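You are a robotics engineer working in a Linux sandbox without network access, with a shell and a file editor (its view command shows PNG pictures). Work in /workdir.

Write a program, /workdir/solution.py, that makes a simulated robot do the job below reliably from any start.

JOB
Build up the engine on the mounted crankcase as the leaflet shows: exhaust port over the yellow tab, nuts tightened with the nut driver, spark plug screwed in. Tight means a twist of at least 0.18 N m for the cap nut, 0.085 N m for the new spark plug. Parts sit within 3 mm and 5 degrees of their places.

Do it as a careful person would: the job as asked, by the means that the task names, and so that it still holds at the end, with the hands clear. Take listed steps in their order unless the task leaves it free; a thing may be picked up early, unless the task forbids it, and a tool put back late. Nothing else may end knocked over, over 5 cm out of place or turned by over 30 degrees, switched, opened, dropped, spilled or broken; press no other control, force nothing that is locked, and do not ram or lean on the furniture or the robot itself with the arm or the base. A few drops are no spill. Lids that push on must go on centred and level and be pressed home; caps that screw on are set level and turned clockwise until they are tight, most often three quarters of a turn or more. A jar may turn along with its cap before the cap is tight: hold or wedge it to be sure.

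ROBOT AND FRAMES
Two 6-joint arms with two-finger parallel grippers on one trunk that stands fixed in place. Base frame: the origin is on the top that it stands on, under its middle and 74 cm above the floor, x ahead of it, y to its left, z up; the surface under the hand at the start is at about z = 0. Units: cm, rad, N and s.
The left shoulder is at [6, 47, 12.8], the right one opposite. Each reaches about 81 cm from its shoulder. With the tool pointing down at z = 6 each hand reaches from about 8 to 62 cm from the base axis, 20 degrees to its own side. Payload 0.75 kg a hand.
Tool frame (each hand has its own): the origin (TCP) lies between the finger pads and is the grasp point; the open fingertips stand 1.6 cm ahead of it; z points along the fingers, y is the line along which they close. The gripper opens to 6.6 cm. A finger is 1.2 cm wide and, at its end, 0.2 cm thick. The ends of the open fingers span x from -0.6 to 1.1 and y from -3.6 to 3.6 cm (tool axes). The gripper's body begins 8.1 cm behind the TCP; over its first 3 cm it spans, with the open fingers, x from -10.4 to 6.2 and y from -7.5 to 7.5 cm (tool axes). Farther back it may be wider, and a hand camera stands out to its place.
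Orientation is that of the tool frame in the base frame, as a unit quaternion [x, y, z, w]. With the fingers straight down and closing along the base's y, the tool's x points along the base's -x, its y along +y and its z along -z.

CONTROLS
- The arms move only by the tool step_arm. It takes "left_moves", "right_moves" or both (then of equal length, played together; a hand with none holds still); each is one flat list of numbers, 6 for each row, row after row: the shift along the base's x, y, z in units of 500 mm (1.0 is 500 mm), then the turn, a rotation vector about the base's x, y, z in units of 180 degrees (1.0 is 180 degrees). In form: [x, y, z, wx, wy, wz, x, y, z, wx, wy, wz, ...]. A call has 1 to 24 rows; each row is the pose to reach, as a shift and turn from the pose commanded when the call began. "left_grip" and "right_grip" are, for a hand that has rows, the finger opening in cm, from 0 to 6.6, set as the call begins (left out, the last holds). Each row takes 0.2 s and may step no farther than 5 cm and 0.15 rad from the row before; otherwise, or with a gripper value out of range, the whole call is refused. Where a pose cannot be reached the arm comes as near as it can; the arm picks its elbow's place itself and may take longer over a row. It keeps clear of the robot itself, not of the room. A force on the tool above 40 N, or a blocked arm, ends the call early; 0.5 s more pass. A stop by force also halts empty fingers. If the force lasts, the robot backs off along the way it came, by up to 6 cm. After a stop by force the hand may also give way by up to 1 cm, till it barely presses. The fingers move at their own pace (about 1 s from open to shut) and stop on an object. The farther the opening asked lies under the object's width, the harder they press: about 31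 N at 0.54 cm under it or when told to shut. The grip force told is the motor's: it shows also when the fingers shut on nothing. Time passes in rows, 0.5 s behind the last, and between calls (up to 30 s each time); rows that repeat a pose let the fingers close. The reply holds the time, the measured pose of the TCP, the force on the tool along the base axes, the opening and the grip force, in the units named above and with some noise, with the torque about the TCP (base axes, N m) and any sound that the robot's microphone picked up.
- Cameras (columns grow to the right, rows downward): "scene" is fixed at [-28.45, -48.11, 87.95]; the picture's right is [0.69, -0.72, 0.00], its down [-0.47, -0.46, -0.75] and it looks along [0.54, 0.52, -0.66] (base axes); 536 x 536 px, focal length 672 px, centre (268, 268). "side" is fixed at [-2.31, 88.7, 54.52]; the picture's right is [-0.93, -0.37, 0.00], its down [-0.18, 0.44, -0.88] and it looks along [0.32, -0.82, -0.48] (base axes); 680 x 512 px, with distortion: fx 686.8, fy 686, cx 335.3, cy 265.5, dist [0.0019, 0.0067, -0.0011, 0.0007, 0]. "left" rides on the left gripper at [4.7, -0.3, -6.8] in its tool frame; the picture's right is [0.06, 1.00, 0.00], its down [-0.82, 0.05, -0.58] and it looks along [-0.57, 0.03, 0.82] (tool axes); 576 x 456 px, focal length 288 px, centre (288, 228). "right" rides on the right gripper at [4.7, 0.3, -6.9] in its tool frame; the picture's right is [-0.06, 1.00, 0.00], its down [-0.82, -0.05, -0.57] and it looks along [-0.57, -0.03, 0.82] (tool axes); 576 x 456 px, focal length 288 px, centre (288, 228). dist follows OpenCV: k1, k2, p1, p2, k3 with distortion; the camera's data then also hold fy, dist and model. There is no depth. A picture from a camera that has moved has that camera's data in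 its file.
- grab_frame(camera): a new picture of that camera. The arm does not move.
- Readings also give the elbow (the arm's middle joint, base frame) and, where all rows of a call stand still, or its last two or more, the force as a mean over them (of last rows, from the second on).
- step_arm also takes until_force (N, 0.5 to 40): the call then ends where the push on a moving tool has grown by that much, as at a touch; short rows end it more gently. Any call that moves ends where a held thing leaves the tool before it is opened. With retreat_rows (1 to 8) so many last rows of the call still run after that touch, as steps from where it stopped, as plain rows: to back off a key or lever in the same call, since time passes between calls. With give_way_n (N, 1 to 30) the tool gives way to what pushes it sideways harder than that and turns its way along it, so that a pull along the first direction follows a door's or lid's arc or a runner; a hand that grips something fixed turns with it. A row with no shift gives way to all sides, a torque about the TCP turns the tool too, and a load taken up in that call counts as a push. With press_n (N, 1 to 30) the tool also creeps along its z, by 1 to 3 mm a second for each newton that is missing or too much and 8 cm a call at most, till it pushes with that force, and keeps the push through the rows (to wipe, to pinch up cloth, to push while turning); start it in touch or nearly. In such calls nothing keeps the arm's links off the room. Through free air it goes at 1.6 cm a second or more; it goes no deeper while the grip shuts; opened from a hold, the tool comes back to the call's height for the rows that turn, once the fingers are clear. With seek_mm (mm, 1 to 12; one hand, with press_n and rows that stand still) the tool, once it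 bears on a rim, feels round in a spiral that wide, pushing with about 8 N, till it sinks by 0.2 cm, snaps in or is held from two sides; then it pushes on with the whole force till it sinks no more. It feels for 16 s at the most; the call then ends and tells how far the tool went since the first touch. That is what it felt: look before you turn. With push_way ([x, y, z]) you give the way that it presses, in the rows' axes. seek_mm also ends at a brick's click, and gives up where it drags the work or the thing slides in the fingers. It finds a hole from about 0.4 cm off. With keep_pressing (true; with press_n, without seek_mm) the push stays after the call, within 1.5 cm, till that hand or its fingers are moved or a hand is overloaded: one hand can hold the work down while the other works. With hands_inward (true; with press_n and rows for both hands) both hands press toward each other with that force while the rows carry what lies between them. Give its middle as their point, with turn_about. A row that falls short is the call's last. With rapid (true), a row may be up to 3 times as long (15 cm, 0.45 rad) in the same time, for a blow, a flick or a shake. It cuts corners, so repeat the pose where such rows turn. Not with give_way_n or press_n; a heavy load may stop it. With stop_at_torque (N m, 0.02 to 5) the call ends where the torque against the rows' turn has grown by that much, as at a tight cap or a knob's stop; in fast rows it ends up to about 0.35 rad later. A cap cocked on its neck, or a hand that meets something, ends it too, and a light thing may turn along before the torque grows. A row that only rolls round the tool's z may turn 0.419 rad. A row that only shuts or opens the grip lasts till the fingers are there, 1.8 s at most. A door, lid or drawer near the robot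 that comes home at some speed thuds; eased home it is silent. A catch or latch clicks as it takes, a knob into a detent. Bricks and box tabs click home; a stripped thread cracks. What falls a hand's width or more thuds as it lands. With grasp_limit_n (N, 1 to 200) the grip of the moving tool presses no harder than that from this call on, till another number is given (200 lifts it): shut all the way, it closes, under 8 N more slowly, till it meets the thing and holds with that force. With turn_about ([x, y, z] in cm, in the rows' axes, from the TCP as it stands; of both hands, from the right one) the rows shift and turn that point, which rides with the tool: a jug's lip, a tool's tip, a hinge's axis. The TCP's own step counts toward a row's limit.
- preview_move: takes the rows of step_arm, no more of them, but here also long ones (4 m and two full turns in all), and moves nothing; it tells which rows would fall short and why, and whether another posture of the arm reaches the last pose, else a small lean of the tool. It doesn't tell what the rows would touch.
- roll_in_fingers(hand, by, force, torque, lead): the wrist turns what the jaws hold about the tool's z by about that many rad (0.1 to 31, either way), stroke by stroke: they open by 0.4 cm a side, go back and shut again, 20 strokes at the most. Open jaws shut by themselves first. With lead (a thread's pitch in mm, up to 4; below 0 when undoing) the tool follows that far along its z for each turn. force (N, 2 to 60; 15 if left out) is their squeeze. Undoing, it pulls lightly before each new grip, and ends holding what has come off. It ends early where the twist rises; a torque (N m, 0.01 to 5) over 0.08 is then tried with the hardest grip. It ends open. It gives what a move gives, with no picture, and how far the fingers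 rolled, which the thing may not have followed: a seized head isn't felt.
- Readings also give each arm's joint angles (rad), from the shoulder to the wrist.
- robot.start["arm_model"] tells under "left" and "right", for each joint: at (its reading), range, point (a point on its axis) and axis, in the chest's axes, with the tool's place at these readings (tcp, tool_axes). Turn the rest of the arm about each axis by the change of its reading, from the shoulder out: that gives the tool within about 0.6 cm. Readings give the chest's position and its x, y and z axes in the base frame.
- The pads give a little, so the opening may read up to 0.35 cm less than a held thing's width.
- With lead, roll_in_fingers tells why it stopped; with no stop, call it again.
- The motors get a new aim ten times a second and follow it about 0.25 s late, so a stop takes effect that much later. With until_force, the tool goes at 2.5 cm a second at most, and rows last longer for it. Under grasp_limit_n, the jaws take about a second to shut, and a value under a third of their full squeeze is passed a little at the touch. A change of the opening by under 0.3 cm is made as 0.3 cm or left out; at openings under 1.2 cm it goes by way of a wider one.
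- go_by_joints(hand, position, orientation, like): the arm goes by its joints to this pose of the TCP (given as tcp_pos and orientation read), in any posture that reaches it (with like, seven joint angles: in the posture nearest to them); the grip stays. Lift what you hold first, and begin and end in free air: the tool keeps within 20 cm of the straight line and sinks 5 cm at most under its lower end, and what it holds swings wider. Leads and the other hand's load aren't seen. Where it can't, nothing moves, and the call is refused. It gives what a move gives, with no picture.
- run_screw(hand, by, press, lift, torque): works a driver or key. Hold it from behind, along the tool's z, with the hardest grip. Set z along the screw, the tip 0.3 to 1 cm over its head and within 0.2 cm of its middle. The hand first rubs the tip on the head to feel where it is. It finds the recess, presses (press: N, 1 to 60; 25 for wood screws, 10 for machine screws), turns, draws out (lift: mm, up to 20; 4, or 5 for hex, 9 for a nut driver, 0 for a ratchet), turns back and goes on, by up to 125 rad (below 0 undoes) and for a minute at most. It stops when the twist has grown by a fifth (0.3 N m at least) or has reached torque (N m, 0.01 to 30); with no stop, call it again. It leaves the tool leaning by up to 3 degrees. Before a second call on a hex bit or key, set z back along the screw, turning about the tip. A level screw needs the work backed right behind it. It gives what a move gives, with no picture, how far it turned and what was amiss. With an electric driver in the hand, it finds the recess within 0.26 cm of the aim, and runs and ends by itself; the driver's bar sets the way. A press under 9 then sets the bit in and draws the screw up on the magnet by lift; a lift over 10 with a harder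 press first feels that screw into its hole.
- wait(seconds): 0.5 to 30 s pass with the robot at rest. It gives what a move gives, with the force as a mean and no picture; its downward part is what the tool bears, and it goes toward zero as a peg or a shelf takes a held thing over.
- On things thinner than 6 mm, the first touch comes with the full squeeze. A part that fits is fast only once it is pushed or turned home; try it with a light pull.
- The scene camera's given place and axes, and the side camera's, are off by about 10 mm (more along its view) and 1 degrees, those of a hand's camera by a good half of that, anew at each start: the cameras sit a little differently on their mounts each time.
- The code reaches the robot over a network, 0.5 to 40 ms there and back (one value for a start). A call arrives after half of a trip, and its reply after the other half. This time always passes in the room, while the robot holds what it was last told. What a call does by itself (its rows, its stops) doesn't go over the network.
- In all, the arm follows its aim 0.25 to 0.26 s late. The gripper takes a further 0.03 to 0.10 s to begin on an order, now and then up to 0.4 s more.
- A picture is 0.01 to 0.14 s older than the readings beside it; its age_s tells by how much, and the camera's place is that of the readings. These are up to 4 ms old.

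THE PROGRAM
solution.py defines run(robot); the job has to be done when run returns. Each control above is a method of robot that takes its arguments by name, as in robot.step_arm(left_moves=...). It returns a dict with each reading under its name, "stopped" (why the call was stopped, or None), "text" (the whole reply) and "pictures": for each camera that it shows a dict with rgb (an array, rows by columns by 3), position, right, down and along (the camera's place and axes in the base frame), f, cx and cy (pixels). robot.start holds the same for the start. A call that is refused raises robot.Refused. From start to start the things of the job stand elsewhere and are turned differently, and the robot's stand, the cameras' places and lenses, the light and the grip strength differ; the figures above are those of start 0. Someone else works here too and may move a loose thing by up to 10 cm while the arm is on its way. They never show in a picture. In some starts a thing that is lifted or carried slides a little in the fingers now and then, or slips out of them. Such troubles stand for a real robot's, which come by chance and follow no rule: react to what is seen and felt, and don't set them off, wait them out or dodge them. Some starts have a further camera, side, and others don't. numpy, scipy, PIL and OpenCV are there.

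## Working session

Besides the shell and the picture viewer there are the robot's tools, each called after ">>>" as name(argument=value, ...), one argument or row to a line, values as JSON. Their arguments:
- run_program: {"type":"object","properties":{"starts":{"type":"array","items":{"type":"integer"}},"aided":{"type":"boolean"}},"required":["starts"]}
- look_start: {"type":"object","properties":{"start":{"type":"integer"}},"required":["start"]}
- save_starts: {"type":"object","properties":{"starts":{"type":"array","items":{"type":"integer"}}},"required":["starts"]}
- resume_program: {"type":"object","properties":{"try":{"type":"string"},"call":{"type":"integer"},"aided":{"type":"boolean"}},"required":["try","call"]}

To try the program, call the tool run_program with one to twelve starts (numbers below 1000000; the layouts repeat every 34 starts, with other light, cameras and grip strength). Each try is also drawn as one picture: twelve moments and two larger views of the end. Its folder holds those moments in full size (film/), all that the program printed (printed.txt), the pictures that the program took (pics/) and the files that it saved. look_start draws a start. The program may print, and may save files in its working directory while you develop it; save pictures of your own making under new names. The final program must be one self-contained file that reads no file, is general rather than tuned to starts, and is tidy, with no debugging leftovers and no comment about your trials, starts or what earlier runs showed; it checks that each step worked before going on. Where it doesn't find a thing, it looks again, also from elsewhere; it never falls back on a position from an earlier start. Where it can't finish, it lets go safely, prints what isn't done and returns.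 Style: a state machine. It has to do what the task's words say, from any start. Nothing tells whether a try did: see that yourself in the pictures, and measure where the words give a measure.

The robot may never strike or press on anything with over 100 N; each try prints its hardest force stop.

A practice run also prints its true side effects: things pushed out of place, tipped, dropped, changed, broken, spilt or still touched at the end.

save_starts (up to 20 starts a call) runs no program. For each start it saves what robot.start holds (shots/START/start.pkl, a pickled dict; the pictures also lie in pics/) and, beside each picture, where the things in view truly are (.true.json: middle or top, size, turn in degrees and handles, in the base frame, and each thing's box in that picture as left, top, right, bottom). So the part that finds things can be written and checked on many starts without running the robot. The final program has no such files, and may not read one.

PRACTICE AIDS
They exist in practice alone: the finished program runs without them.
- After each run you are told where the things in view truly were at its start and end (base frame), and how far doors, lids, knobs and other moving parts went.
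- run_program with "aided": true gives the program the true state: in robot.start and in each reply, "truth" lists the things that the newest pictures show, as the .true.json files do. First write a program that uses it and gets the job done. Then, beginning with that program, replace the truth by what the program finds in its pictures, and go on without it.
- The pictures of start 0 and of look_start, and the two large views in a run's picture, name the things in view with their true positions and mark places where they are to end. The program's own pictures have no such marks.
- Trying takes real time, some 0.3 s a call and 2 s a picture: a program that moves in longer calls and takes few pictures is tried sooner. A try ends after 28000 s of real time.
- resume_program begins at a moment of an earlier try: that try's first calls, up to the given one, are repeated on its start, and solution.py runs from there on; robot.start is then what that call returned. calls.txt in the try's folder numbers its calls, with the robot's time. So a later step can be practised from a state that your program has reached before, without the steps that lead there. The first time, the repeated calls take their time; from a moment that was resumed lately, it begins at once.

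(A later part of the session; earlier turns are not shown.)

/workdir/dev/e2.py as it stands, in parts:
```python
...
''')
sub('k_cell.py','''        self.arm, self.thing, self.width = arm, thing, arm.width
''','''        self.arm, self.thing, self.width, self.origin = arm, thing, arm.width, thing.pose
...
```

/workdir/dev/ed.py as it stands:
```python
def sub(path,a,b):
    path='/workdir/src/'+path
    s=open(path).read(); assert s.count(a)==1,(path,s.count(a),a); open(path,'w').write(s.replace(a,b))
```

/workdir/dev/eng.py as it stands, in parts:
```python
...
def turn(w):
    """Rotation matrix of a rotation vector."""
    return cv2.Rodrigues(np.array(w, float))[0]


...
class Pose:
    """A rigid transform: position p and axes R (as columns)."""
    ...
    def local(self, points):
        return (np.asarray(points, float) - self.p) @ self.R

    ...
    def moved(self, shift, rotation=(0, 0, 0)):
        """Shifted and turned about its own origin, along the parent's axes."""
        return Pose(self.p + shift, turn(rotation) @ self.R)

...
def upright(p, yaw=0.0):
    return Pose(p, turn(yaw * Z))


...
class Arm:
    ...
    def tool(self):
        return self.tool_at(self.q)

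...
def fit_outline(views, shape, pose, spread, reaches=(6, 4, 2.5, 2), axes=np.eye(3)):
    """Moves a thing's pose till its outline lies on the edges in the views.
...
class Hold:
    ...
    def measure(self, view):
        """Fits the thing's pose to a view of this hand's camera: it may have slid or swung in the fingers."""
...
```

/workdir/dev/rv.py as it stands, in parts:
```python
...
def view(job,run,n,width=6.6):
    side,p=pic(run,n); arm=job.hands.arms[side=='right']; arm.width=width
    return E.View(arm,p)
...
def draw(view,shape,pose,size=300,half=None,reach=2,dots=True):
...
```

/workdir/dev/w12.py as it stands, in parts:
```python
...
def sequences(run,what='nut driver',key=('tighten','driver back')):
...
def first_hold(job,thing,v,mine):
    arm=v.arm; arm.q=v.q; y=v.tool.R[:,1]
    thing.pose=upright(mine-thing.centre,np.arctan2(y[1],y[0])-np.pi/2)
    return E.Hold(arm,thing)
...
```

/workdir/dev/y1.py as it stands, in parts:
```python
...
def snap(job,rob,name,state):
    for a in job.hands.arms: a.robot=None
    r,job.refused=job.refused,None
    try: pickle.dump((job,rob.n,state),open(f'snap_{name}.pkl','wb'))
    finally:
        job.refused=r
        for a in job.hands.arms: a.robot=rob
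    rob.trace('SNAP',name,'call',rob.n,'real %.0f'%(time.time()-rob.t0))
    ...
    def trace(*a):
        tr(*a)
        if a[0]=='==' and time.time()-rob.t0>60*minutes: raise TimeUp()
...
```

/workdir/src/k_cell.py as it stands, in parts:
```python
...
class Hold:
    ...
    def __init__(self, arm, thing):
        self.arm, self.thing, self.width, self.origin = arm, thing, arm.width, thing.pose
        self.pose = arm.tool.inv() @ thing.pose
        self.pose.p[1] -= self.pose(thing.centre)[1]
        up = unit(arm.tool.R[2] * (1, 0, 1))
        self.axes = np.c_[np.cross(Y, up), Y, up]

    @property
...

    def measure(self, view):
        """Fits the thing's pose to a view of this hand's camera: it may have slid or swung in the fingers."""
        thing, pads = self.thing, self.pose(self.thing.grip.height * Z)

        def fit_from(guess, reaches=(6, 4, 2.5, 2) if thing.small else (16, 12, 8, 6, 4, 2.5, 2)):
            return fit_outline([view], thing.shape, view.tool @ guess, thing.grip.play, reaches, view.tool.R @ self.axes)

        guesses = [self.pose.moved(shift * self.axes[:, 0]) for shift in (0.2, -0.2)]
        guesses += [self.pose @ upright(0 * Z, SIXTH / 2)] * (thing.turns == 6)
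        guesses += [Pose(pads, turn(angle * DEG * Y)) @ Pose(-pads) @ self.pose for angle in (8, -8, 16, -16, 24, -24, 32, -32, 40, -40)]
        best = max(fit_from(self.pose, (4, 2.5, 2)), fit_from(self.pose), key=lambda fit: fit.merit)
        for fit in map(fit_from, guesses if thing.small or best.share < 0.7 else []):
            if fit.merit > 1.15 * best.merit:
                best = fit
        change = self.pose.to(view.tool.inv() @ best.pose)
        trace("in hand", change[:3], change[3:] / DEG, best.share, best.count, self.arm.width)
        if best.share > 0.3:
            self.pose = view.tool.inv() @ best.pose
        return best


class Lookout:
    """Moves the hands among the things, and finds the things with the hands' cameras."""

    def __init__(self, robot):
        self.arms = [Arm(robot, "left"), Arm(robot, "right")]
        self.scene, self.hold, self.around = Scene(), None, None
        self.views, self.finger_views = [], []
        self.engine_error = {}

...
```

```bash
cd /workdir/dev; cat > w13.py <<'EOF'
from w12 import *
ims=[]
for run,ns in (('018_start12',(347,350,879)),('018_start24',(349,611)),('018_start32',(1061,1088)),('018_start7',(1233,))):
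    job=snap(run,0); thing=job.scene.driver
    for seq in sequences(run):
        hold=None
        for n,truth,mine,tilt,width,share in seq:
            if n>max(ns): break
            v=view(job,run,n,width); v.arm.q=v.q
            hold=hold or first_hold(job,thing,v,mine)
            if n in ns:
                F=[(d,fit_outline([v],thing.shape,v.tool@hold.pose@Pose(-d*Z),thing.grip.play,(12,8,5,3,2),v.tool.R@hold.axes)) for d in np.arange(-1.2,3.1,.3)]
                print(run,n,' '.join('%.1f:%.0f/%.2f/%.1f'%(d,f.count,f.share,(f.pose(thing.centre)-truth)[2]) for d,f in F))
                b=max(F,key=lambda x:x[1].merit)[1]; ims.append(draw(v,thing.shape,b.pose,450))
            hold.measure(v)
cv2.imwrite('/workdir/view/a.png',np.vstack([np.hstack(ims[:4]),np.hstack(ims[4:])]))
EOF
python3 w13.py
```

```text
018_start12 347 -1.2:44/0.25/1.3 -0.9:70/0.38/0.6 -0.6:147/0.61/0.0 -0.3:143/0.60/-0.0 0.0:151/0.64/-0.1 0.3:151/0.65/-0.1 0.6:118/0.47/-0.7 0.9:59/0.22/-0.7 1.2:63/0.23/-1.3 1.5:65/0.24/-1.7 1.8:70/0.25/-1.9 2.1:70/0.24/-2.0 2.4:63/0.22/-2.3 2.7:56/0.21/-2.7 3.0:57/0.21/-3.0
018_start12 350 -1.2:65/0.33/1.5 -0.9:65/0.33/1.2 -0.6:99/0.46/0.5 -0.3:151/0.67/0.4 0.0:151/0.67/0.4 0.3:187/0.69/-0.1 0.6:186/0.69/-0.1 0.9:174/0.65/-0.2 1.2:86/0.31/-1.0 1.5:98/0.34/-1.5 1.8:102/0.36/-1.8 2.1:108/0.38/-1.9 2.4:106/0.37/-1.9 2.7:103/0.36/-2.3 3.0:78/0.28/-2.9
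018_start12 879 -1.2:75/0.37/1.4 -0.9:76/0.36/1.1 -0.6:101/0.47/0.5 -0.3:151/0.65/0.5 0.0:153/0.63/0.3 0.3:189/0.73/-0.2 0.6:190/0.73/-0.2 0.9:134/0.51/-0.7 1.2:119/0.43/-0.8 1.5:105/0.37/-1.2 1.8:115/0.40/-1.4 2.1:106/0.36/-1.9 2.4:105/0.36/-2.1 2.7:108/0.37/-2.2 3.0:85/0.28/-2.7
018_start24 349 -1.2:14/0.07/3.7 -0.9:13/0.06/3.4 -0.6:21/0.11/3.1 -0.3:26/0.13/2.8 0.0:26/0.13/2.5 0.3:32/0.13/2.3 0.6:27/0.11/1.9 0.9:64/0.25/1.6 1.2:69/0.27/1.2 1.5:60/0.24/1.1 1.8:94/0.42/0.7 2.1:93/0.42/0.5 2.4:72/0.34/-0.0 2.7:164/0.75/-0.0 3.0:164/0.75/-0.0
018_start24 611 -1.2:47/0.26/2.2 -0.9:50/0.26/1.9 -0.6:49/0.24/1.6 -0.3:68/0.31/1.3 0.0:69/0.31/1.2 0.3:79/0.29/0.6 0.6:146/0.54/0.5 0.9:168/0.62/0.1 1.2:214/0.77/-0.1 1.5:212/0.77/-0.1 1.8:139/0.49/-0.6 2.1:137/0.46/-1.1 2.4:111/0.41/-1.3 2.7:109/0.40/-1.4 3.0:95/0.33/-2.0
018_start32 1061 -1.2:71/0.38/1.2 -0.9:129/0.58/0.7 -0.6:160/0.70/0.5 -0.3:159/0.60/0.0 0.0:187/0.70/-0.1 0.3:140/0.53/-0.3 0.6:137/0.52/-0.4 0.9:121/0.45/-0.7 1.2:89/0.32/-1.2 1.5:91/0.32/-1.7 1.8:89/0.31/-1.9 2.1:92/0.32/-2.1 2.4:77/0.27/-2.5 2.7:71/0.26/-2.8 3.0:68/0.27/-3.2
018_start32 1088 -1.2:65/0.31/1.9 -0.9:62/0.29/1.6 -0.6:71/0.29/1.3 -0.3:80/0.31/1.1 0.0:111/0.40/0.8 0.3:151/0.56/0.3 0.6:178/0.65/-0.1 0.9:180/0.66/-0.1 1.2:186/0.67/-0.1 1.5:126/0.45/-0.5 1.8:108/0.38/-0.9 2.1:106/0.38/-1.1 2.4:98/0.34/-1.7 2.7:93/0.32/-1.9 3.0:99/0.34/-2.2
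018_start7 1233 -1.2:69/0.29/-0.1 -0.9:82/0.36/-0.2 -0.6:77/0.34/-0.3 -0.3:83/0.31/-0.6 0.0:71/0.26/-1.1 0.3:69/0.24/-1.3 0.6:77/0.27/-1.6 0.9:74/0.26/-1.9 1.2:73/0.26/-2.2 1.5:72/0.25/-2.3 1.8:66/0.24/-2.7 2.1:66/0.23/-3.0 2.4:64/0.23/-3.4 2.7:73/0.27/-3.9 3.0:62/0.25/-3.9
```

View /workdir/view/a.png

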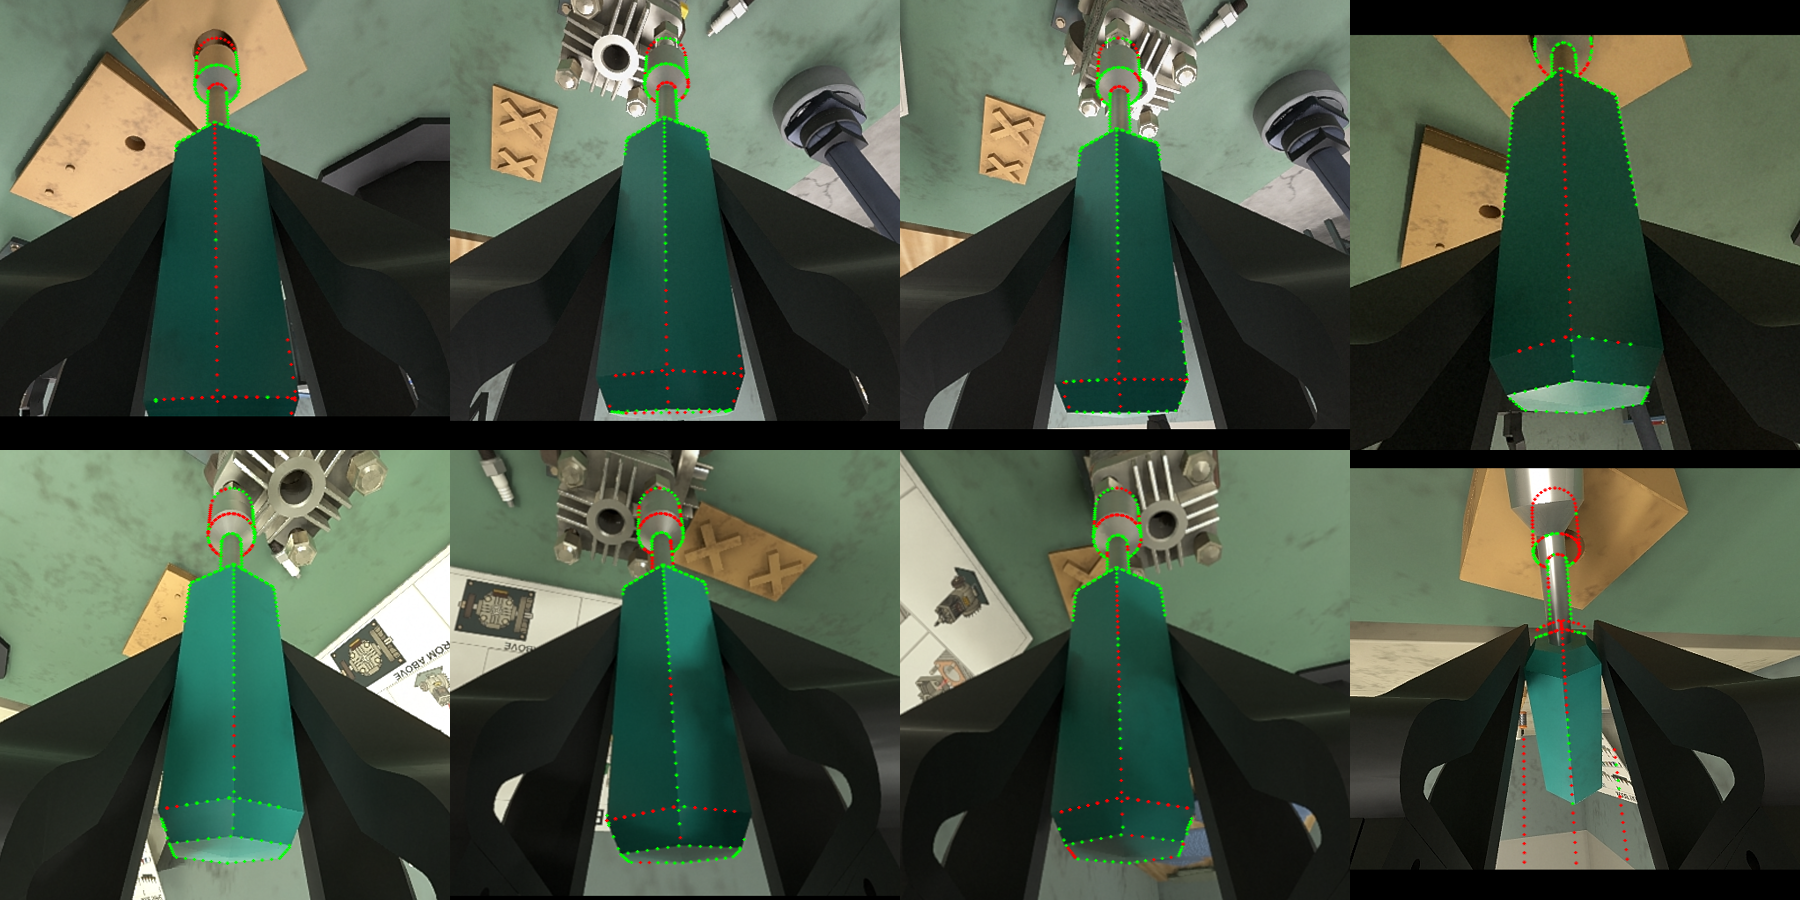

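```bash
cd /workdir/dev; python3 - <<'EOF'
import sys; sys.path.insert(0,'/workdir/dev')
from ed import sub
s=open('/workdir/src/k_cell.py').read()
a=s.index("    def measure(self, view):"); b=s.index("class Lookout:")
s=s[:a]+'''    def guesses(self):
        """Poses that the thing may have slid or swung to in the fingers."""
        thing, pose, (along, _, up) = self.thing, self.pose, self.axes.T
        guesses = [pose.moved(shift * along) for shift in (0.2, -0.2)] + [pose @ upright(0 * Z, SIXTH / 2)] * (thing.turns == 6)
        if not thing.small:
            guesses += [pose.moved(-drop * up) for drop in np.arange(-1.2, 2 * thing.centre[2] - pose.local(self.pads)[2], 0.3)]
        angles = np.outer(np.arange(8, 41 if thing.small else 65, 8), (DEG, -DEG)).ravel()
        return guesses + [Pose(self.pads, turn(angle * Y)) @ Pose(-self.pads) @ pose for angle in angles]

    def measure(self, view):
        """Fits the thing's pose to a view of this hand's camera."""
        thing, before = self.thing, self.pose

        def fit_from(guess, reaches=(6, 4, 2.5, 2) if thing.small else (16, 12, 8, 6, 4, 2.5, 2)):
            return fit_outline([view], thing.shape, view.tool @ guess, thing.grip.play, reaches, view.tool.R @ self.axes)

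        for _ in range(3):
            near = max(fit_from(self.pose, (4, 2.5, 2)), fit_from(self.pose), key=lambda fit: fit.merit)
            far = max(map(fit_from, self.guesses()), key=lambda fit: fit.merit) if thing.small or near.share < 0.8 else near
            best = far if far.merit > (1.15 if thing.small else 1.06) * near.merit else near
            if best.share > 0.3:
                self.pose = view.tool.inv() @ best.pose
            if best is near or thing.small or not 0.3 < best.share < 0.6:
                break
        trace("in hand", before.to(self.pose)[:3], before.to(self.pose)[3:] / DEG, best.share, best.count, self.arm.width)
        return best


'''+s[b:]
open('/workdir/src/k_cell.py','w').write(s)
sub('k_cell.py','''        self.axes = np.c_[np.cross(Y, up), Y, up]
''','''        self.axes, self.pads = np.c_[np.cross(Y, up), Y, up], self.pose(thing.grip.height * Z)
''')
EOF
time python3 w12.py
```

```text
018_start12 median -0.13 n 69 sd 0.068 t 2.61 share 0.72 bad: 1041:-0.3(0.80) 1103:-0.3(0.77)
018_start18 median -0.07 n 60 sd 1.977 t 2.43 share 0.69 bad: 1088:-5.4(0.61) 1159:-5.5(0.62) 1230:-4.9(0.60) 1232:-5.0(0.60) 1274:-5.0(0.58) 1344:-4.8(0.58) 1422:-5.0(0.59) 1498:-5.1(0.59) 1501:-5.1(0.58) 1504:-5.1(0.58) 1509:-5.1(0.58)
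018_start24 median -0.09 n 91 sd 0.079 t 2.01 share 0.74 bad: 1369:0.4(0.84) 1372:0.4(0.80) 1375:0.3(0.81)
018_start25 median -0.08 n 56 sd 0.045 t 2.86 share 0.72 bad: 
018_start3 median -0.14 n 63 sd 0.035 t 2.64 share 0.71 bad: 
018_start32 median -0.09 n 101 sd 0.054 t 2.06 share 0.66 bad: 
018_start4 median -0.09 n 67 sd 0.063 t 2.80 share 0.65 bad: 
018_start6 median -0.09 n 48 sd 0.036 t 2.63 share 0.70 bad: 
018_start7 median -0.07 n 72 sd 0.230 t 2.67 share 0.61 bad: 1119:-0.4(0.71) 1151:0.3(0.67) 1233:-0.5(0.54) 1236:-0.8(0.52) 1239:-0.8(0.52) 1245:-0.8(0.55) 1251:-0.9(0.53) 1254:-0.8(0.57)
018_start9 median -0.05 n 59 sd 0.055 t 2.64 share 0.64 bad: 
all 686 >.22 24 >.4 18
real	3m32.767s
user	6m44.181s
sys	0m0.458s
```

```bash
cd /workdir/dev; cat > w13.py <<'EOF'
from w12 import *
ims=[]
for run,ns in (('018_start18',(981,1088)),('018_start24',(1369,)),('018_start7',(1119,1233,1251))):
    job=snap(run,0); thing=job.scene.driver
    for seq in sequences(run):
        if not any(r[0] in ns for r in seq): continue
        hold=None
        for n,truth,mine,tilt,width,share in seq:
            if n>max(ns): break
            v=view(job,run,n,width); v.arm.q=v.q
            hold=hold or first_hold(job,thing,v,mine)
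            if n in ns:
                f=fit_outline([v],thing.shape,v.tool@hold.pose,thing.grip.play,(16,12,8,5,3,2),v.tool.R@hold.axes)
                if n in(1088,1369): ims.append(draw(v,thing.shape,f.pose,450,230))
            b=hold.measure(v)
            if n in ns:
                print(run,n,f.share,f.count,b.share,b.count,f.pose(thing.centre)-truth,b.pose(thing.centre)-truth,tilt,f.pose.tilt/DEG,b.pose.tilt/DEG,'pitch',np.arccos(-v.tool.R[2,2])/DEG); ims.append(draw(v,thing.shape,b.pose,450,230))
cv2.imwrite('/workdir/view/a.png',np.vstack([np.hstack(ims[:4]),np.hstack(ims[4:])]))
EOF
python3 w13.py
```

```text
018_start18 981 0.8513513803482056 63.0 0.9135339856147766 73.08271789550781 [ 0.45  0.14 -0.05] [ 0.35  0.22 -0.02] 1.0 0.18923302743208514 0.8553963147845732 pitch 13.971162208920036
018_start18 1088 0.6296296119689941 17.0 0.6052861213684082 104.7145004272461 [ 0.83 -0.1  -0.02] [ 0.91 -0.37 -5.47] 1.0 3.1337036063821206 4.00794804596865 pitch 14.031428521677467
018_start24 1369 0.6633365750312805 49.750244140625 0.8363170623779297 63.560096740722656 [ 0.08  0.09 -0.3 ] [0.12 0.03 0.27] 19.0 4.942632126144485 3.922765871490735 pitch 12.928664139968438
018_start7 1119 0.6812015175819397 50.408912658691406 0.7070370316505432 53.02777862548828 [-0.14  0.35 -0.17] [-0.14  0.35 -0.45] 25.0 1.7917605535808792 1.6298793779071117 pitch 19.046703434245643
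018_start7 1233 0.3059258460998535 82.5999755859375 0.5428983569145203 150.38284301757812 [-0.12  0.22 -0.62] [-0.35  0.99 -0.55] 49.0 2.5665372867563505 45.108610402278416 pitch 35.91195900110158
018_start7 1251 0.5320630073547363 146.84939575195312 0.5300672650337219 146.82862854003906 [-0.17  0.3  -0.92] [-0.17  0.3  -0.92] 3.0 1.5776731148690546 1.579480032292709 pitch 83.14717147857232
```

View /workdir/view/a.png

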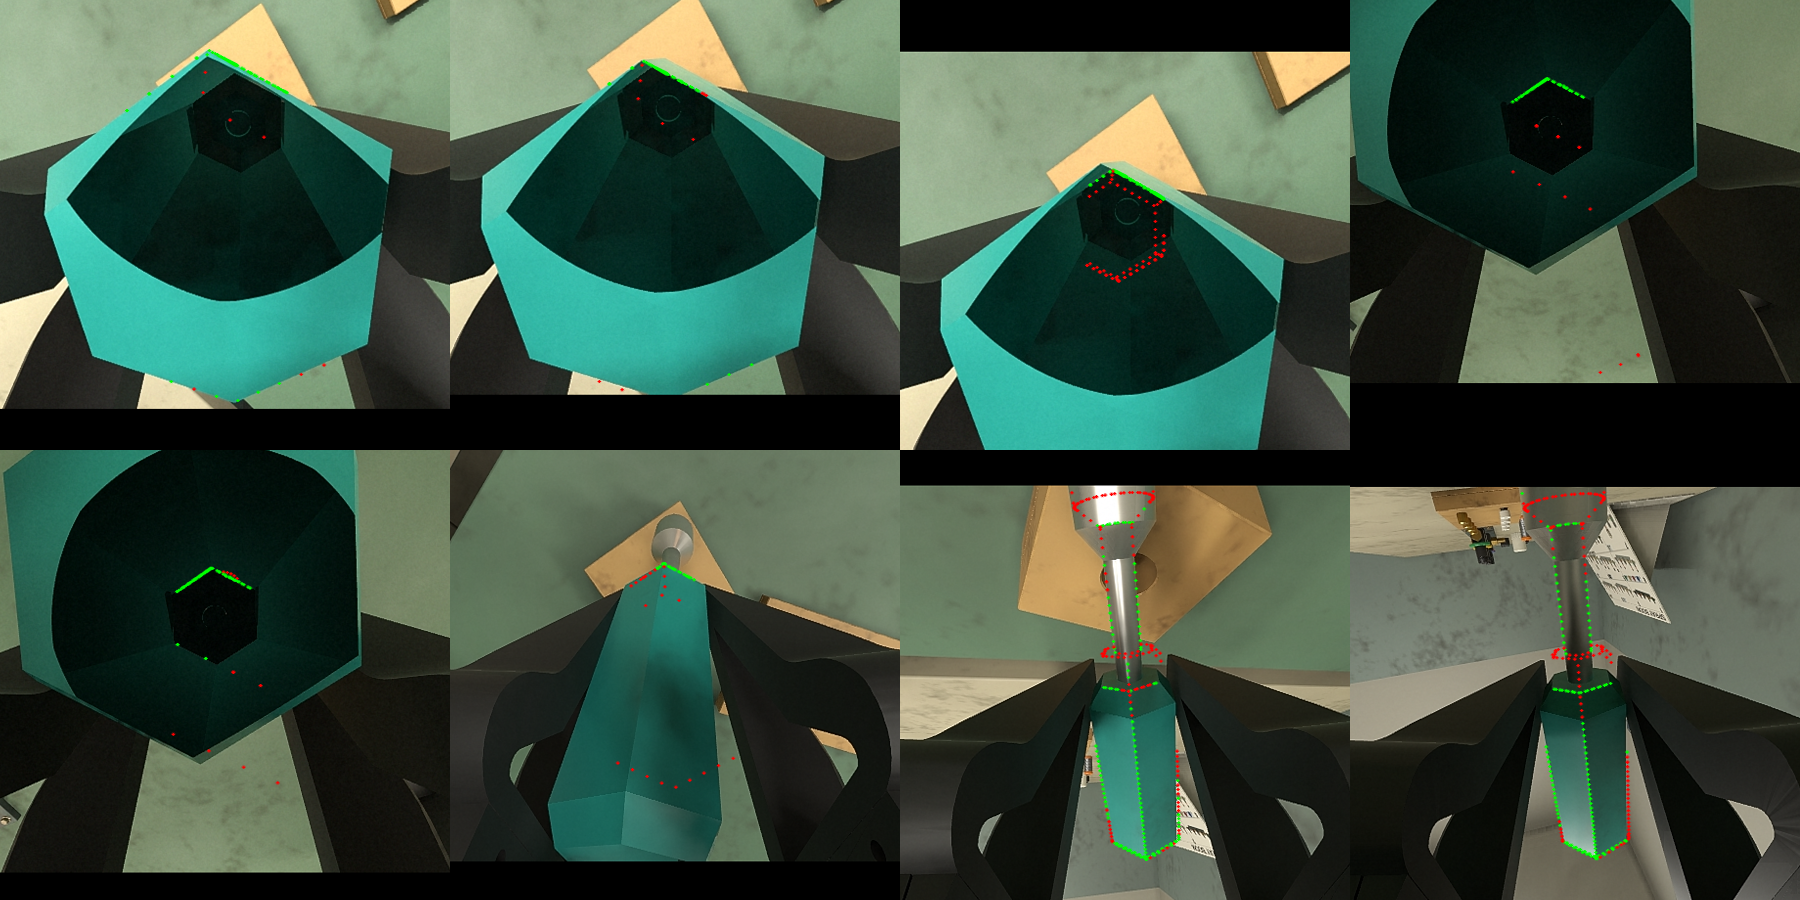

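```bash
cd /workdir; cat src/h_plan.py src/j_plan.py
```

```text
# ----------------------------------------------------------------------------- keeping clear

HAND_BODY = np.concatenate([box_points((-2.6, -7.5, -10.2), (2.6, 7.5, -8.1)), box_points((3, -1.2, -9), (6.3, 1.2, -6.9)),
                            box_points((-10.4, -2.5, -14), (-3.5, 2.5, -10.3), 2.6),
                            box_points((-3.5, -3.3, -22), (3.5, 3.3, -10), 4)])
FINGER_SECTIONS = [(0, 0.85, 0.11), (0.5, 0.95, 0.35), (1.1, 1.06, 0.62), (2, 1.24, 1.05), (3, 1.45, 1.5),
                   (4.2, 2.0, 2.1), (5.6, 2.6, 3.0), (7.5, 1.8, 3.0)]
FORCED = 30.0  # the cost of a pose that is possible, but leaves no margin
JOINT_LEVERS = vec(50, 50, 38, 20, 20, 12)
ROBOT_BOXES = [(Pose(), (-5, -5, 0), (5, 5, 4.8)), (Pose(), (-4, -3.6, 0), (3.6, 3.6, 11)),
               (Pose((0, 0, 8), turn(-0.38 * Y)), (-2.4, -2.2, 0), (2.4, 2.2, 70))] \
    + [box for y in (-47, 47) for box in ((Pose((6, y, 0)), (-10.5, -10.5, 0), (10.5, 10.5, 1.5)),
                                          (Pose((6, y, 0)), (-6.5, -6.5, 0), (6.5, 6.5, 16)))]


def finger_points(width):
    return np.array([(x, side * (width / 2 + y), TIP_Z - back) for back, top, thick in FINGER_SECTIONS
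                     for x in np.linspace(-0.16 - 0.36 * min(back, 6), top, 3) for y in (0.1 * back, thick) for side in (-1, 1)])


class Room:
    """The obstacles at one moment, as boxes."""

    def __init__(self, boxes):
        self.R = np.array([pose.R for pose, _, _ in boxes])
        self.centre = np.array([pose(np.add(low, high) / 2) for pose, low, high in boxes])
        self.half = np.array([np.subtract(high, low) / 2 for _, low, high in boxes])

    def distance(self, points):
        """From each point to the nearest box; below zero inside."""
        beyond = abs((points - self.centre[:, None]) @ self.R) - self.half[:, None]
        return (norm(np.maximum(beyond, 0)) + np.minimum(beyond.max(-1), 0)).min(0)

    def gaps(self, arm, tool, width):
        """How clear the fingers are, and how clear the hand's body and the forearm."""
        elbow, wrist, _ = arm.links(arm.joints_for(tool))
        body = tool(HAND_BODY)
        return (self.distance(tool(finger_points(width))).min(),
                min(self.distance(body).min(), body[:, 2].min(), self.distance(np.linspace(wrist, elbow, 8)[:6]).min() - 4))

    def clearance(self, arm, tool, width, load=None):
        points = tool(finger_points(width) if load is None else np.r_[finger_points(width), load])
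        return min(self.gaps(arm, tool, width)[1], self.distance(points).min(), points[:, 2].min())


def strain(arm, tool):
    """Zero in an easy posture, growing toward the joints' limits, and infinite beyond their leeway."""
    spare = arm.to_spare(tool)
    if np.any(spare < -LEEWAY):
        return np.inf
    return float((np.maximum(1 - spare / 0.35, 0) ** 2 + np.maximum(1 - spare / 0.12, 0)).sum() + FORCED * (spare.min() < 0))


def over(arm, tool, height):
    """The pose above that of an empty hand, pitched as far as the arm needs to get there."""
    best = (-np.inf, None)
    for pitch, way in itertools.product(range(0, 49, 4), (-1, 1)):
        pose = tool.raised(height) @ pivot(way * pitch * DEG)
        best = max(best, (arm.to_spare(pose).min(), pose), key=lambda item: item[0])
        if best[0] > 0.1 or height == 0:
            break
    return best[1]


def shaft(arm, tool, start, end, gap=0.55):
    """The poses of an empty hand on its way from one height above a pose to another."""
    return [over(arm, tool, height) for height in np.linspace(start, end, 2 + int(abs(end - start) / gap))[1:]]


def arm_boxes(arm):
    """An arm as an obstacle for the other one."""
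    elbow, wrist, _ = arm.links(arm.q)
    boxes = [(arm.tool, (-3, -7.5, -10.5), (6.5, 7.5, -6.5)), (arm.tool, (-10.5, -3.5, -23), (3.5, 3.5, -10)),
             (arm.tool, (-2.5, -5.5, -7), (2.5, 5.5, TIP_Z))]
    for start, end in ((arm.shoulder, elbow), (elbow, wrist)):
        boxes.append((Pose(start, axes_along(end - start)), (-4.5, -4.5, -4), (4.5, 4.5, norm(end - start) + 3)))
    return boxes


def route(arm, room, goal, width, load, margin):
    """Joint angles to pass through on a clear way to the goal, or None: a lazily checked road map with random stops."""
    ends, chance = [arm.tool, goal], np.random.default_rng(round(10 * margin))
    tight = [min(margin, 0.8 * room.clearance(arm, end, width, load) - 0.05) for end in ends]

    def clear(q):
        tool = arm.tool_at(q)
        need = min([margin] + [gap + 0.2 * norm(end.to(tool) * (1, 1, 1, 8, 8, 8)) for gap, end in zip(tight, ends)])
        return room.clearance(arm, tool, width, load) >= need

    def passable(a, b):
        count = 2 + int(abs(b - a) @ JOINT_LEVERS / 2.5)
        return all(clear(a + (b - a) * k / count) for k in chance.permutation(np.arange(1, count)))

    nodes, known = [arm.q, arm.joints_for(goal)], {}
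    fresh = [arm.joints_for(end.moved(far * way)) for end in ends for way in (Z, -end.R[:, 2]) for far in (3, 6, 10, 15, 21)]
    for _ in range(4):
        nodes += [q for q in fresh if np.all(q > JOINT_LOW) and np.all(q < JOINT_HIGH) and clear(q)]
        lengths = norm((np.array(nodes)[:, None] - nodes) * JOINT_LEVERS) + 6
        for _ in range(150):
            for pair, good in known.items():
                if not good:
                    lengths[pair] = lengths[pair[::-1]] = 0
            before = csgraph.dijkstra(lengths, indices=1, return_predecessors=True)[1]
            if before[0] < 0:
                break
            way = [0]
            while way[-1] != 1:
                way.append(before[way[-1]])
            for pair in zip(way, way[1:]):
                if pair not in known:
                    known[pair] = passable(nodes[pair[0]], nodes[pair[1]])
                if not known[pair]:
                    break
            else:
                return [nodes[k] for k in way[1:]]
        fresh = [nodes[0] + chance.uniform(-0.2, 1.2, 6) * (nodes[1] - nodes[0])
                 + chance.normal((0, -0.25, -0.1, 0, 0, 0), (0.2, 0.25, 0.3, 0.3, 0.3, 0.3)) for _ in range(25)]
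    return None


# ----------------------------------------------------------------------------- choosing a hand and a grasp

Plan = collections.namedtuple("Plan", "cost arm grasp seat")
HOVER = 2.0


class Place:
    """Where a thing is to go: poses on a base, which it enters from above over a depth, some with a twist.

    entry is the method of the hands that gets the thing in.
    """

    def __init__(self, base, poses, depth=0.0, entry=None, twist=0.0):
        self.base, self.poses, self.depth, self.entry, self.twist = base, poses, depth, entry, twist

    def seats(self):
        return [(self.base.pose if self.base else Pose()) @ pose for pose in self.poses]


def seats_round(point, count):
    return [upright(point, k * 2 * np.pi / count) for k in range(count)]


class Planner:
    """Weighs the ways to take a thing and to put it down among the other things."""

    def __init__(self, scene, arms, thing):
        self.arms, self.thing, self.known = arms, thing, {}
        self.things, self.room = Room(scene.bulk(thing)), Room(scene.bulk(thing) + [box(200, 200, -9, 0)])

    def effort(self, arm, poses, width, touch=0.0):
        """How awkward some poses of the hand are; infinite if it can't take one of them."""
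        cost = max(strain(arm, pose) for pose in poses)
        if cost < np.inf and np.all(abs(np.diff([arm.joints_for(pose) for pose in poses], axis=0)) < 1.2):
            fingers, body = np.min([self.room.gaps(arm, pose, width) for pose in poses], 0)
            spare = min(fingers + touch - 0.02, (body - 0.5) / 2)
            if spare > -0.2:
                return cost + max(0, 1 - fingers / 0.35) + 2 * max(0, 1 - body / 2.5) + FORCED * (spare < 0)
        return np.inf

    def way_out(self, arm, tool, pose):
        """Poses of the empty hand on its way up from the thing."""
        rise = max(pose(self.thing.points)[:, 2].max() - tool(TIP)[2], 0)
        return [over(arm, tool, height) for height in (1, rise / 2 + 1, rise + HOVER)]

    def taking(self, arm, grasp, pose, lift):
        tool = pose @ grasp.tool
        if tool.R[2, 2] > -0.45 or not arm.reaches(tool):
            return np.inf
        poses = [tool.raised(lift), tool] + self.way_out(arm, tool, pose)
        return grasp.cost + 3 * (1 + tool.R[2, 2]) + self.effort(arm, poses, self.thing.opening(grasp))

    def putting(self, arm, grasp, place, seat):
        """The cost of setting the thing on a seat with a grasp."""
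        tool = seat @ grasp.tool
        if tool.R[2, 2] > -0.1 or abs(tool.R[2, 1]) > 0.3:
            return np.inf
        key = (arm.side, *np.round(np.r_[tool.p, tool.R.ravel()], 2))
            poses = [tool.raised(place.depth + HOVER), tool.raised(place.depth), tool]
            poses += [about(seat.p, -share * place.twist) @ tool for share in (0.5, 1) if place.twist]
            self.known[key] = np.inf
            if all(arm.reaches(pose, -LEEWAY) for pose in poses):
                effort = self.effort(arm, poses + self.way_out(arm, poses[-1], seat), self.thing.opening(grasp), touch=0.15)
                blind = max(0, -tool.R[2, 0] - 0.2)
                self.known[key] = effort + 2 * (1 + tool.R[2, 2]) + 2 * blind

    def best_seat(self, arm, grasp, place):
        return min(((self.putting(arm, grasp, place, seat), seat) for seat in place.seats()), key=lambda item: item[0])

    def transfer(self, pose, place, lift, good=0.0):
        """The best plan for one hand to take the thing from a pose to a place, or None."""
        options = [(grasp.cost + 3 * (1 + (pose.R @ grasp.tool.R)[2, 2]), grasp) for grasp in self.thing.grasps()]
        best = Plan(FORCED, None, None, None)
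        for (least, grasp), arm in itertools.product(sorted(options, key=lambda item: item[0]), self.arms):
            if max(least, good) < best.cost and any((seat.R @ grasp.tool.R)[2, 2] < -0.1 for seat in place.seats()):
                cost = self.taking(arm, grasp, pose, lift)
                if cost < best.cost:
                    more, seat = self.best_seat(arm, grasp, place)
                    best = min(best, Plan(cost + more, arm, grasp, seat), key=lambda plan: plan.cost)
        return best if best.arm else None

    def free_places(self, near, rests):
        """Clear places on the table, for each of the ways to rest, with a seat for each heading."""
        spots = np.array([(x, y, 0.0) for x in range(12, 48, 3) for y in range(-36, 37, 3)])
        spots = spots[(self.things.distance(spots) > self.thing.radius + 4.5) & (norm(spots - near * (1, 1, 0)) > 3)]
        for spot in sorted(spots, key=lambda spot: norm(spot - near) + abs(spot[1]) / 2)[:21:10]:
            for rest in rests:
                centred = Pose(-rest(self.thing.centre) * (1, 1, 0)) @ rest
                yield [seat @ centred for seat in seats_round(spot, 8)]

    def stop_at(self, seats):
        """A place on the table with these seats, and with those that look the same."""
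        return Place(None, [seat @ spin for seat in seats for spin in seats_round(0 * Z, self.thing.turns)])

    def relay(self, pose, place, lift):
        """A plan that takes the thing to a spot on the table, if possible one from which it can go on to the place."""
        first = None
        for seats in self.free_places(pose.p, self.thing.rests):
            plan = self.transfer(pose, self.stop_at(seats), lift, 3.0)
            first = first or plan
            if plan:
                onward = [(plan.cost, seat) for seat in seats for plan in [self.transfer(seat, place, HOVER, 3.0)] if plan]
                for _, seat in sorted(onward, key=lambda item: item[0]):
                    plan = self.transfer(pose, self.stop_at([seat]), lift)
                    if plan:
                        return plan
        return first

    def strokes(self, pose):
        """The hand and the grasp that turn the thing farthest where it stands: (arm, first tool pose, angle, grasp)."""
        height, depths, widths = self.thing.grip[:3]
        best = (-np.inf,)
        for arm, pitch in itertools.product(self.arms, (0, -15, -30, -45, -60)):
            grasp = Grasp(hand_at(height * Z, 0, pitch * DEG) @ Pose(depths[0] * Z), widths[0], 0)
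            run, last = [], None
            for yaw in np.arange(720, 0, -10) * DEG:
                tool = upright(pose.p, yaw) @ grasp.tool
                q = arm.joints_for(tool)
                if not arm.reaches(tool, 0.07) or self.effort(arm, [tool], self.thing.opening(grasp)) >= FORCED:
                    run = []
                    continue
                run, last = (run if run and abs(q - last).max() < 0.6 else []) + [tool], q
                merit = (len(run) - 1) * 10 + pitch
                if merit > best[0]:
                    best = (merit, arm, run[0], (len(run) - 1) * 10 * DEG, grasp)
        return best[1:]
```

```bash
cd /workdir; cat src/i_scene.py; sed -n 146,175p src/f_things.py
```

```text
# ----------------------------------------------------------------------------- where everything is


class Scene:
    """The things on the table, and how to find them in views."""

    def __init__(self):
        self.crankcase, self.leaflet = make_crankcase(), make_leaflet()
        self.rest, self.board = make_board("gasket rest", 8.5, 4, 0.6), make_board("peg board", 8.5, 5, 1.6)
        self.stand = make_board("driver stand", 3.6, 3.6, STAND_TOP, [ring(1.09, STAND_TOP)])
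        self.gaskets = [make_gasket("base gasket", 2.14, GREEN), make_gasket("head gasket", 2.04, BROWN)]
        self.barrel, self.head, self.plug, self.driver = make_barrel(), make_head(), make_plug(), make_driver()
        self.nuts = [make_nut(k + 1) for k in range(4)]
        self.supports = [self.crankcase, self.board, self.rest, self.stand]
        self.things = [*self.supports, self.leaflet, *self.gaskets, self.barrel, self.head, self.driver, self.plug, *self.nuts]
        self.dismissed = []

    def bulk(self, *ignored):
        return ROBOT_BOXES + [item for thing in self.things if thing not in ignored for item in thing.bulk()]

    def level(self, thing, point):
        """How high the thing's underside is if its middle is at a point."""
        for support in self.supports:
            if support.pose is not None and thing not in self.supports:
                _, low, high = support.boxes[0]
                if np.all(abs(support.pose.local(np.r_[point[:2], 0])[:2]) < high[:2]):
                    held = {(self.rest, gasket): REST_TOP for gasket in self.gaskets} | {(self.stand, self.driver): STAND_FLOOR}
                    return held.get((support, thing), high[2])
        return 0.0

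    def tint(self, thing, pose, views):
        """How well the colours in the views bear out a pose."""
        total = 0.0
        for point, colour in thing.tints:
            seen = [view.colours(pose([point]))[0] @ colour for view in views if view.shows(view.project(pose(point)))
                    and (thing is not self.barrel or not thing.shape.hides(np.array([point]), pose.local(view.camera.p))[0])]
            total += np.median(seen) if seen else np.nan
        return float(np.clip(np.nan_to_num(total), -1, 1))

    def locate(self, thing, chart, count=3):
        """The best fit of a thing anywhere on a chart."""
        grid = [chart.place(column, row) for column in range(0, chart.size[0], 10) for row in range(0, chart.size[1], 10)]
        reach = max(2 * chart.cell, thing.radius / 25) * FOCAL / min(view.camera.p[2] for view in chart.views)
        best = (-np.inf, None)
        for rest, level in itertools.product(thing.rests, {self.level(thing, point) for point in grid}):
            rest = (Pose(-rest(thing.centre) * (1, 1, 0)) @ rest).raised(level)
            period = 2 * np.pi / (thing.turns if abs(rest.R[2, 2]) > 0.9 else 1)
            for _, guess in chart.search(thing.shape, rest, period, count):
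                if abs(self.level(thing, guess(thing.centre)) - level) > 0.1:
                    continue
                fit = fit_outline(chart.views, thing.shape, guess, vec(0.3, 0.3, 0.05, 0.003, 0.003, 0.05), (reach + 1, reach / 2 + 2, 2))
                for k in range(round(2 * np.pi / period)):
                    pose = fit.pose @ upright((0, 0, 0), k * period)
                    score = fit.trust + 0.4 * self.tint(thing, pose, chart.views)
                    best = max(best, (score, Fit(pose, fit.share, fit.count)), key=lambda item: item[0])
        trace("located", thing.name, best[0], best[1] and best[1].share)
        return best[1]

    def oddness(self, view, ignored):
        """How much each pixel stands out from the bare top that it should show, and where that can be told."""
        labels = np.ones((ROWS, COLUMNS), np.uint8)
        for k, support in enumerate(self.supports):
            for pose, low, high in support.bulk()[:1]:
                view.paint(labels, pose(box_points(low, high, 6)), 0)
                view.paint(labels, pose(square(*high)), k + 2)
        tops = [support.boxes[0][1] for support in self.supports]
        for pose, low, high in self.bulk(*ignored):
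            if not any(low is top for top in tops):
                view.paint(labels, pose(box_points(low, high, 6)), 0)
        image = np.log(view.rgb + np.float32(12))
        odd, usable = np.zeros((2, ROWS, COLUMNS), np.float32)
        for label in np.unique(labels[labels > 0]):
            region = cv2.erode((labels == label) * view.free, np.ones((5, 5))).astype(np.float32)
            plain = region * (table_mask(view.rgb) if label == 1 else 1)
            fair = plain
            for _ in range(3):
                difference = image - smooth(image * plain[..., None], 14) / (smooth(plain, 14)[..., None] + 1e-4)
                light = difference.mean(-1)
                here = np.minimum(np.hypot(norm(difference - light[..., None]) / 0.16, np.maximum(light, 0) / 0.5), 1)
                plain = fair * (1.05 - here)
            odd, usable = odd + region * here, usable + region
        return odd, usable * view.weight()

    def leads(self, chart, sought, size):
        """Places on the chart where something small lies that is not accounted for, the likeliest first."""
        maps = [self.oddness(view, sought) for view in chart.views]
        found = []
        for level in (0.0, PLATE_TOP, self.board.boxes[0].high[2]):
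            odd = sum(chart.warp(view, value * weight, level + 1.15) for view, (value, weight) in zip(chart.views, maps))
            seen = sum(chart.warp(view, weight, level + 1.15) for view, (_, weight) in zip(chart.views, maps))
            middle, around = (smooth(odd, sigma / chart.cell) / (smooth(seen, sigma / chart.cell) + 0.15) for sigma in (size, 2.5))
            score = middle - around
            found += [(score[row, column], np.r_[chart.place(column, row), level]) for row, column in peaks(score, 0.7 / chart.cell, 40)
                      if self.level(sought[0], chart.place(column, row)) == level]
        places = []
        for score, place in sorted(found, key=lambda item: -item[0]):
            if score > 0.2 and all(norm((place - other)[:2]) > 1.2 for other in places + self.dismissed):
                places.append(place)
                trace("lead", score, place)
        return places

    def follow_supports(self, chart):
        """Notes if a loose support that was on the chart has been moved."""
        for support in self.supports[1:]:
            fit = self.locate(support, chart) if chart.covers(support.pose.p) else None
            if fit and fit.share > 0.6 and fit.count > 25 and norm(fit.pose.p - support.pose.p) > 0.7:
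                trace("moved", support.name, fit.pose.p - support.pose.p, fit.share, fit.count)
                support.pose = fit.pose

    def candidates(self, thing, chart):
        """Poses on a chart at which a lost thing may be, the likeliest first."""
        self.follow_supports(chart)
        if thing.small:
            centred = Pose(-thing.centre) if thing is self.plug else Pose()
            return [upright(place) @ centred for place in self.leads(chart, [thing], 0.7 if thing is self.plug else 0.28)[:5]]
        fit = self.locate(thing, chart)
        return [fit.pose] if fit else []

    def find_all(self, views):
        """Finds the things on the table. The small ones are placed only roughly."""
        chart = Chart(views, *TABLE, 0.14)
        for thing in [*self.supports, self.leaflet, *self.gaskets, self.barrel, self.head, self.driver]:
            home = self.rest if thing in self.gaskets else self.stand if thing is self.driver else None
            fit = self.locate(thing, chart.around(home.pose.p, home.radius + 2) if home else chart)
            if fit is None or fit.share < 0.3:
                raise Trouble("the %s is not to be seen" % thing.name)
            thing.pose = fit.pose
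        if self.leaflet.pose.local(0 * Z)[1] > 0:
            self.leaflet.pose = self.leaflet.pose @ upright(0 * Z, np.pi)
        fits = [self.locate(self.plug, chart.around(place, 5)) for place in self.leads(chart, [self.plug], 0.7)[:2]]
        self.plug.pose = max(filter(None, fits), key=lambda fit: fit.share, default=Fit(None, 0, 0)).pose
        for nut, place in zip(self.nuts, self.leads(chart, self.nuts, 0.28)):
            nut.pose = upright(place)

    def rim(self, thing, pose):
        """The height of the studs, the nut or the stand that a thing is on or in."""
        for base, radius, rim in ((self.crankcase, 3.6, STUD_TOP + NUT * (thing is self.driver)), (self.stand, 1.5, STAND_TOP)):
            if norm(base.pose.local(pose.p)[:2]) < radius:
                return rim
        return 0.0

    def lift_for(self, thing, pose):
        """How far a thing has to be lifted straight up from a pose to be free."""
        return max(self.level(thing, pose(thing.centre)) + HOVER, self.rim(thing, pose) + 1.2) - pose(thing.points)[:, 2].min()

    def rise_over(self, thing, tool):
        """How far a hand at a thing has to rise for its fingertips to be level with the top of it and its place."""
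        return max(thing.pose(thing.points)[:, 2].max(), self.rim(thing, thing.pose)) - tool(finger_points(0))[:, 2].min()


def hollow_end(pose, views):
    """Above zero if a cap nut's hole is where its pose has it, below if it is at the other end, None if no end shows."""
    signs = []
    for z, outward in ((0.02, -1), (NUT - 0.2, 1)):
        darkness = [np.median(view.colours(pose(ring(0.55, z, 12))).mean(1)) - np.median(view.colours(pose(ring(0.17, z, 12))).mean(1))
                    for view in views if outward * unit(view.camera.p - pose(z * Z)) @ pose.R[:, 2] > 0.35]
        if darkness:
            signs.append(outward * (0.34 - max(darkness)))
    trace("hollow", signs)
    return sum(signs) if signs else None
                 [((0, 0, z), TEAL / 2) for z in (8, 12)], Grip(8.0, (1.0,), (2.58, 2.98), 2.2, 200, LOOSE_PLAY))
```

```bash
cd /workdir/dev; grep -h XNUT ../runs/018_*/log.txt | awk '$5=="C"||$5=="E"{print $8,$9,$10,$12,$(NF-5),$(NF-4)}' | sort -k3 -n | awk '{printf "%s|%s|%s  ",$1,$2,$3} END{print ""}'; grep -h XNUT ../runs/018_*/log.txt | grep -o "pitch [-0-9.]*" | awk '{printf "%d\n",int(($2+97.5)/15)*15-90}' | sort -n | uniq -c; grep -h XNUT ../runs/018_*/log.txt | grep -o "fit .* end" | shuf -n 12 --random-source=/bin/ls
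```

```text
0.955|0.856|-0.136  0.558|0.473|-0.005  1.327|0.541|0.013  1.081|0.795|0.033  1.045|0.438|0.044  0.82|0.088|0.046  0.898|0.515|0.05  1.163|0.658|0.056  0.795|0.693|0.06  1.337|0.322|0.06  0.726|0.387|0.08  0.866|0.672|0.09  0.57|0.696|0.093  0.683|0.762|0.096  1.33|0.7|0.101  0.44|0.461|0.108  0.661|0.623|0.108  0.886|0.367|0.116  0.42|0.37|0.126  1.395|0.758|0.131  1.305|0.299|0.135  0.392|0.42|0.148  1.178|0.7|0.151  0.268|0.454|0.152  0.956|0.824|0.162  1.362|0.589|0.165  1.157|0.595|0.174  0.875|0.566|0.179  0.594|0.31|0.18  1.09|0.74|0.19  0.784|0.71|0.201  0.491|0.576|0.204  1.132|0.749|0.213  1.334|0.643|0.214  1.333|0.398|0.22  1.22|0.715|0.221  0.264|0.354|0.223  1.137|0.249|0.228  1.13|0.531|0.232  1.408|0.732|0.244  0.971|0.814|0.246  0.819|0.51|0.252  1.12|0.802|0.256  0.294|0.264|0.265  1.179|0.403|0.266  1.299|0.508|0.268  0.357|0.372|0.283  1.218|0.717|0.287  0.999|0.709|0.289  0.5|0.57|0.299  1.027|0.888|0.299  1.892|0.495|0.313  1.24|0.8|0.33  0.351|0.342|0.342  1.206|0.493|0.346  1.28|0.944|0.355  0.956|0.368|0.358  1.339|0.464|0.362  1.149|0.732|0.374  1.157|0.46|0.38  0.533|0.495|0.395  1.825|0.995|0.402  1.054|0.441|0.403  1.844|0.788|0.418  1.068|0.484|0.424  1.218|0.435|0.425  1.105|0.419|0.429  0.917|0.662|0.43  1.648|0.501|0.437  1.315|0.83|0.44  1.057|0.904|0.552  1.05|0.543|0.554  1.305|0.633|0.561  1.166|0.68|0.59  1.176|1.054|0.595  1.99|1.938|0.614  1.855|1.793|0.657  1.711|1.331|1.285  2.363|2.31|2.282  2.485|2.434|2.408  
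     11 -45
     89 -30
    128 -15
      6 0
      6 15
fit [0. 0. 0.] 0.0 0.0 0.0 end
fit [ 0.1  -0.02 -0.  ] -0.837 0.536 40.757 end
fit [ 0.06 -0.04  0.  ] -1.336 0.598 55.027 end
fit [-0.    0.12  0.  ] 1.756 0.9 97.234 end
fit [ 0.07 -0.01 -0.  ] -0.223 0.536 38.075 end
fit [0.01 0.01 0.  ] -0.149 0.79 61.619 end
fit [0.07 0.1  0.  ] -1.109 0.718 72.547 end
fit [0. 0. 0.] 0.0 0.0 0.0 end
fit [ 0.02  0.09 -0.  ] -1.812 0.796 66.069 end
fit [ 0.01  0.03 -0.  ] -2.16 0.966 62.804 end
fit [-0.03  0.03  0.  ] 0.848 0.716 60.16 end
fit [-0.01 -0.   -0.  ] -1.689 0.835 86.867 end
```

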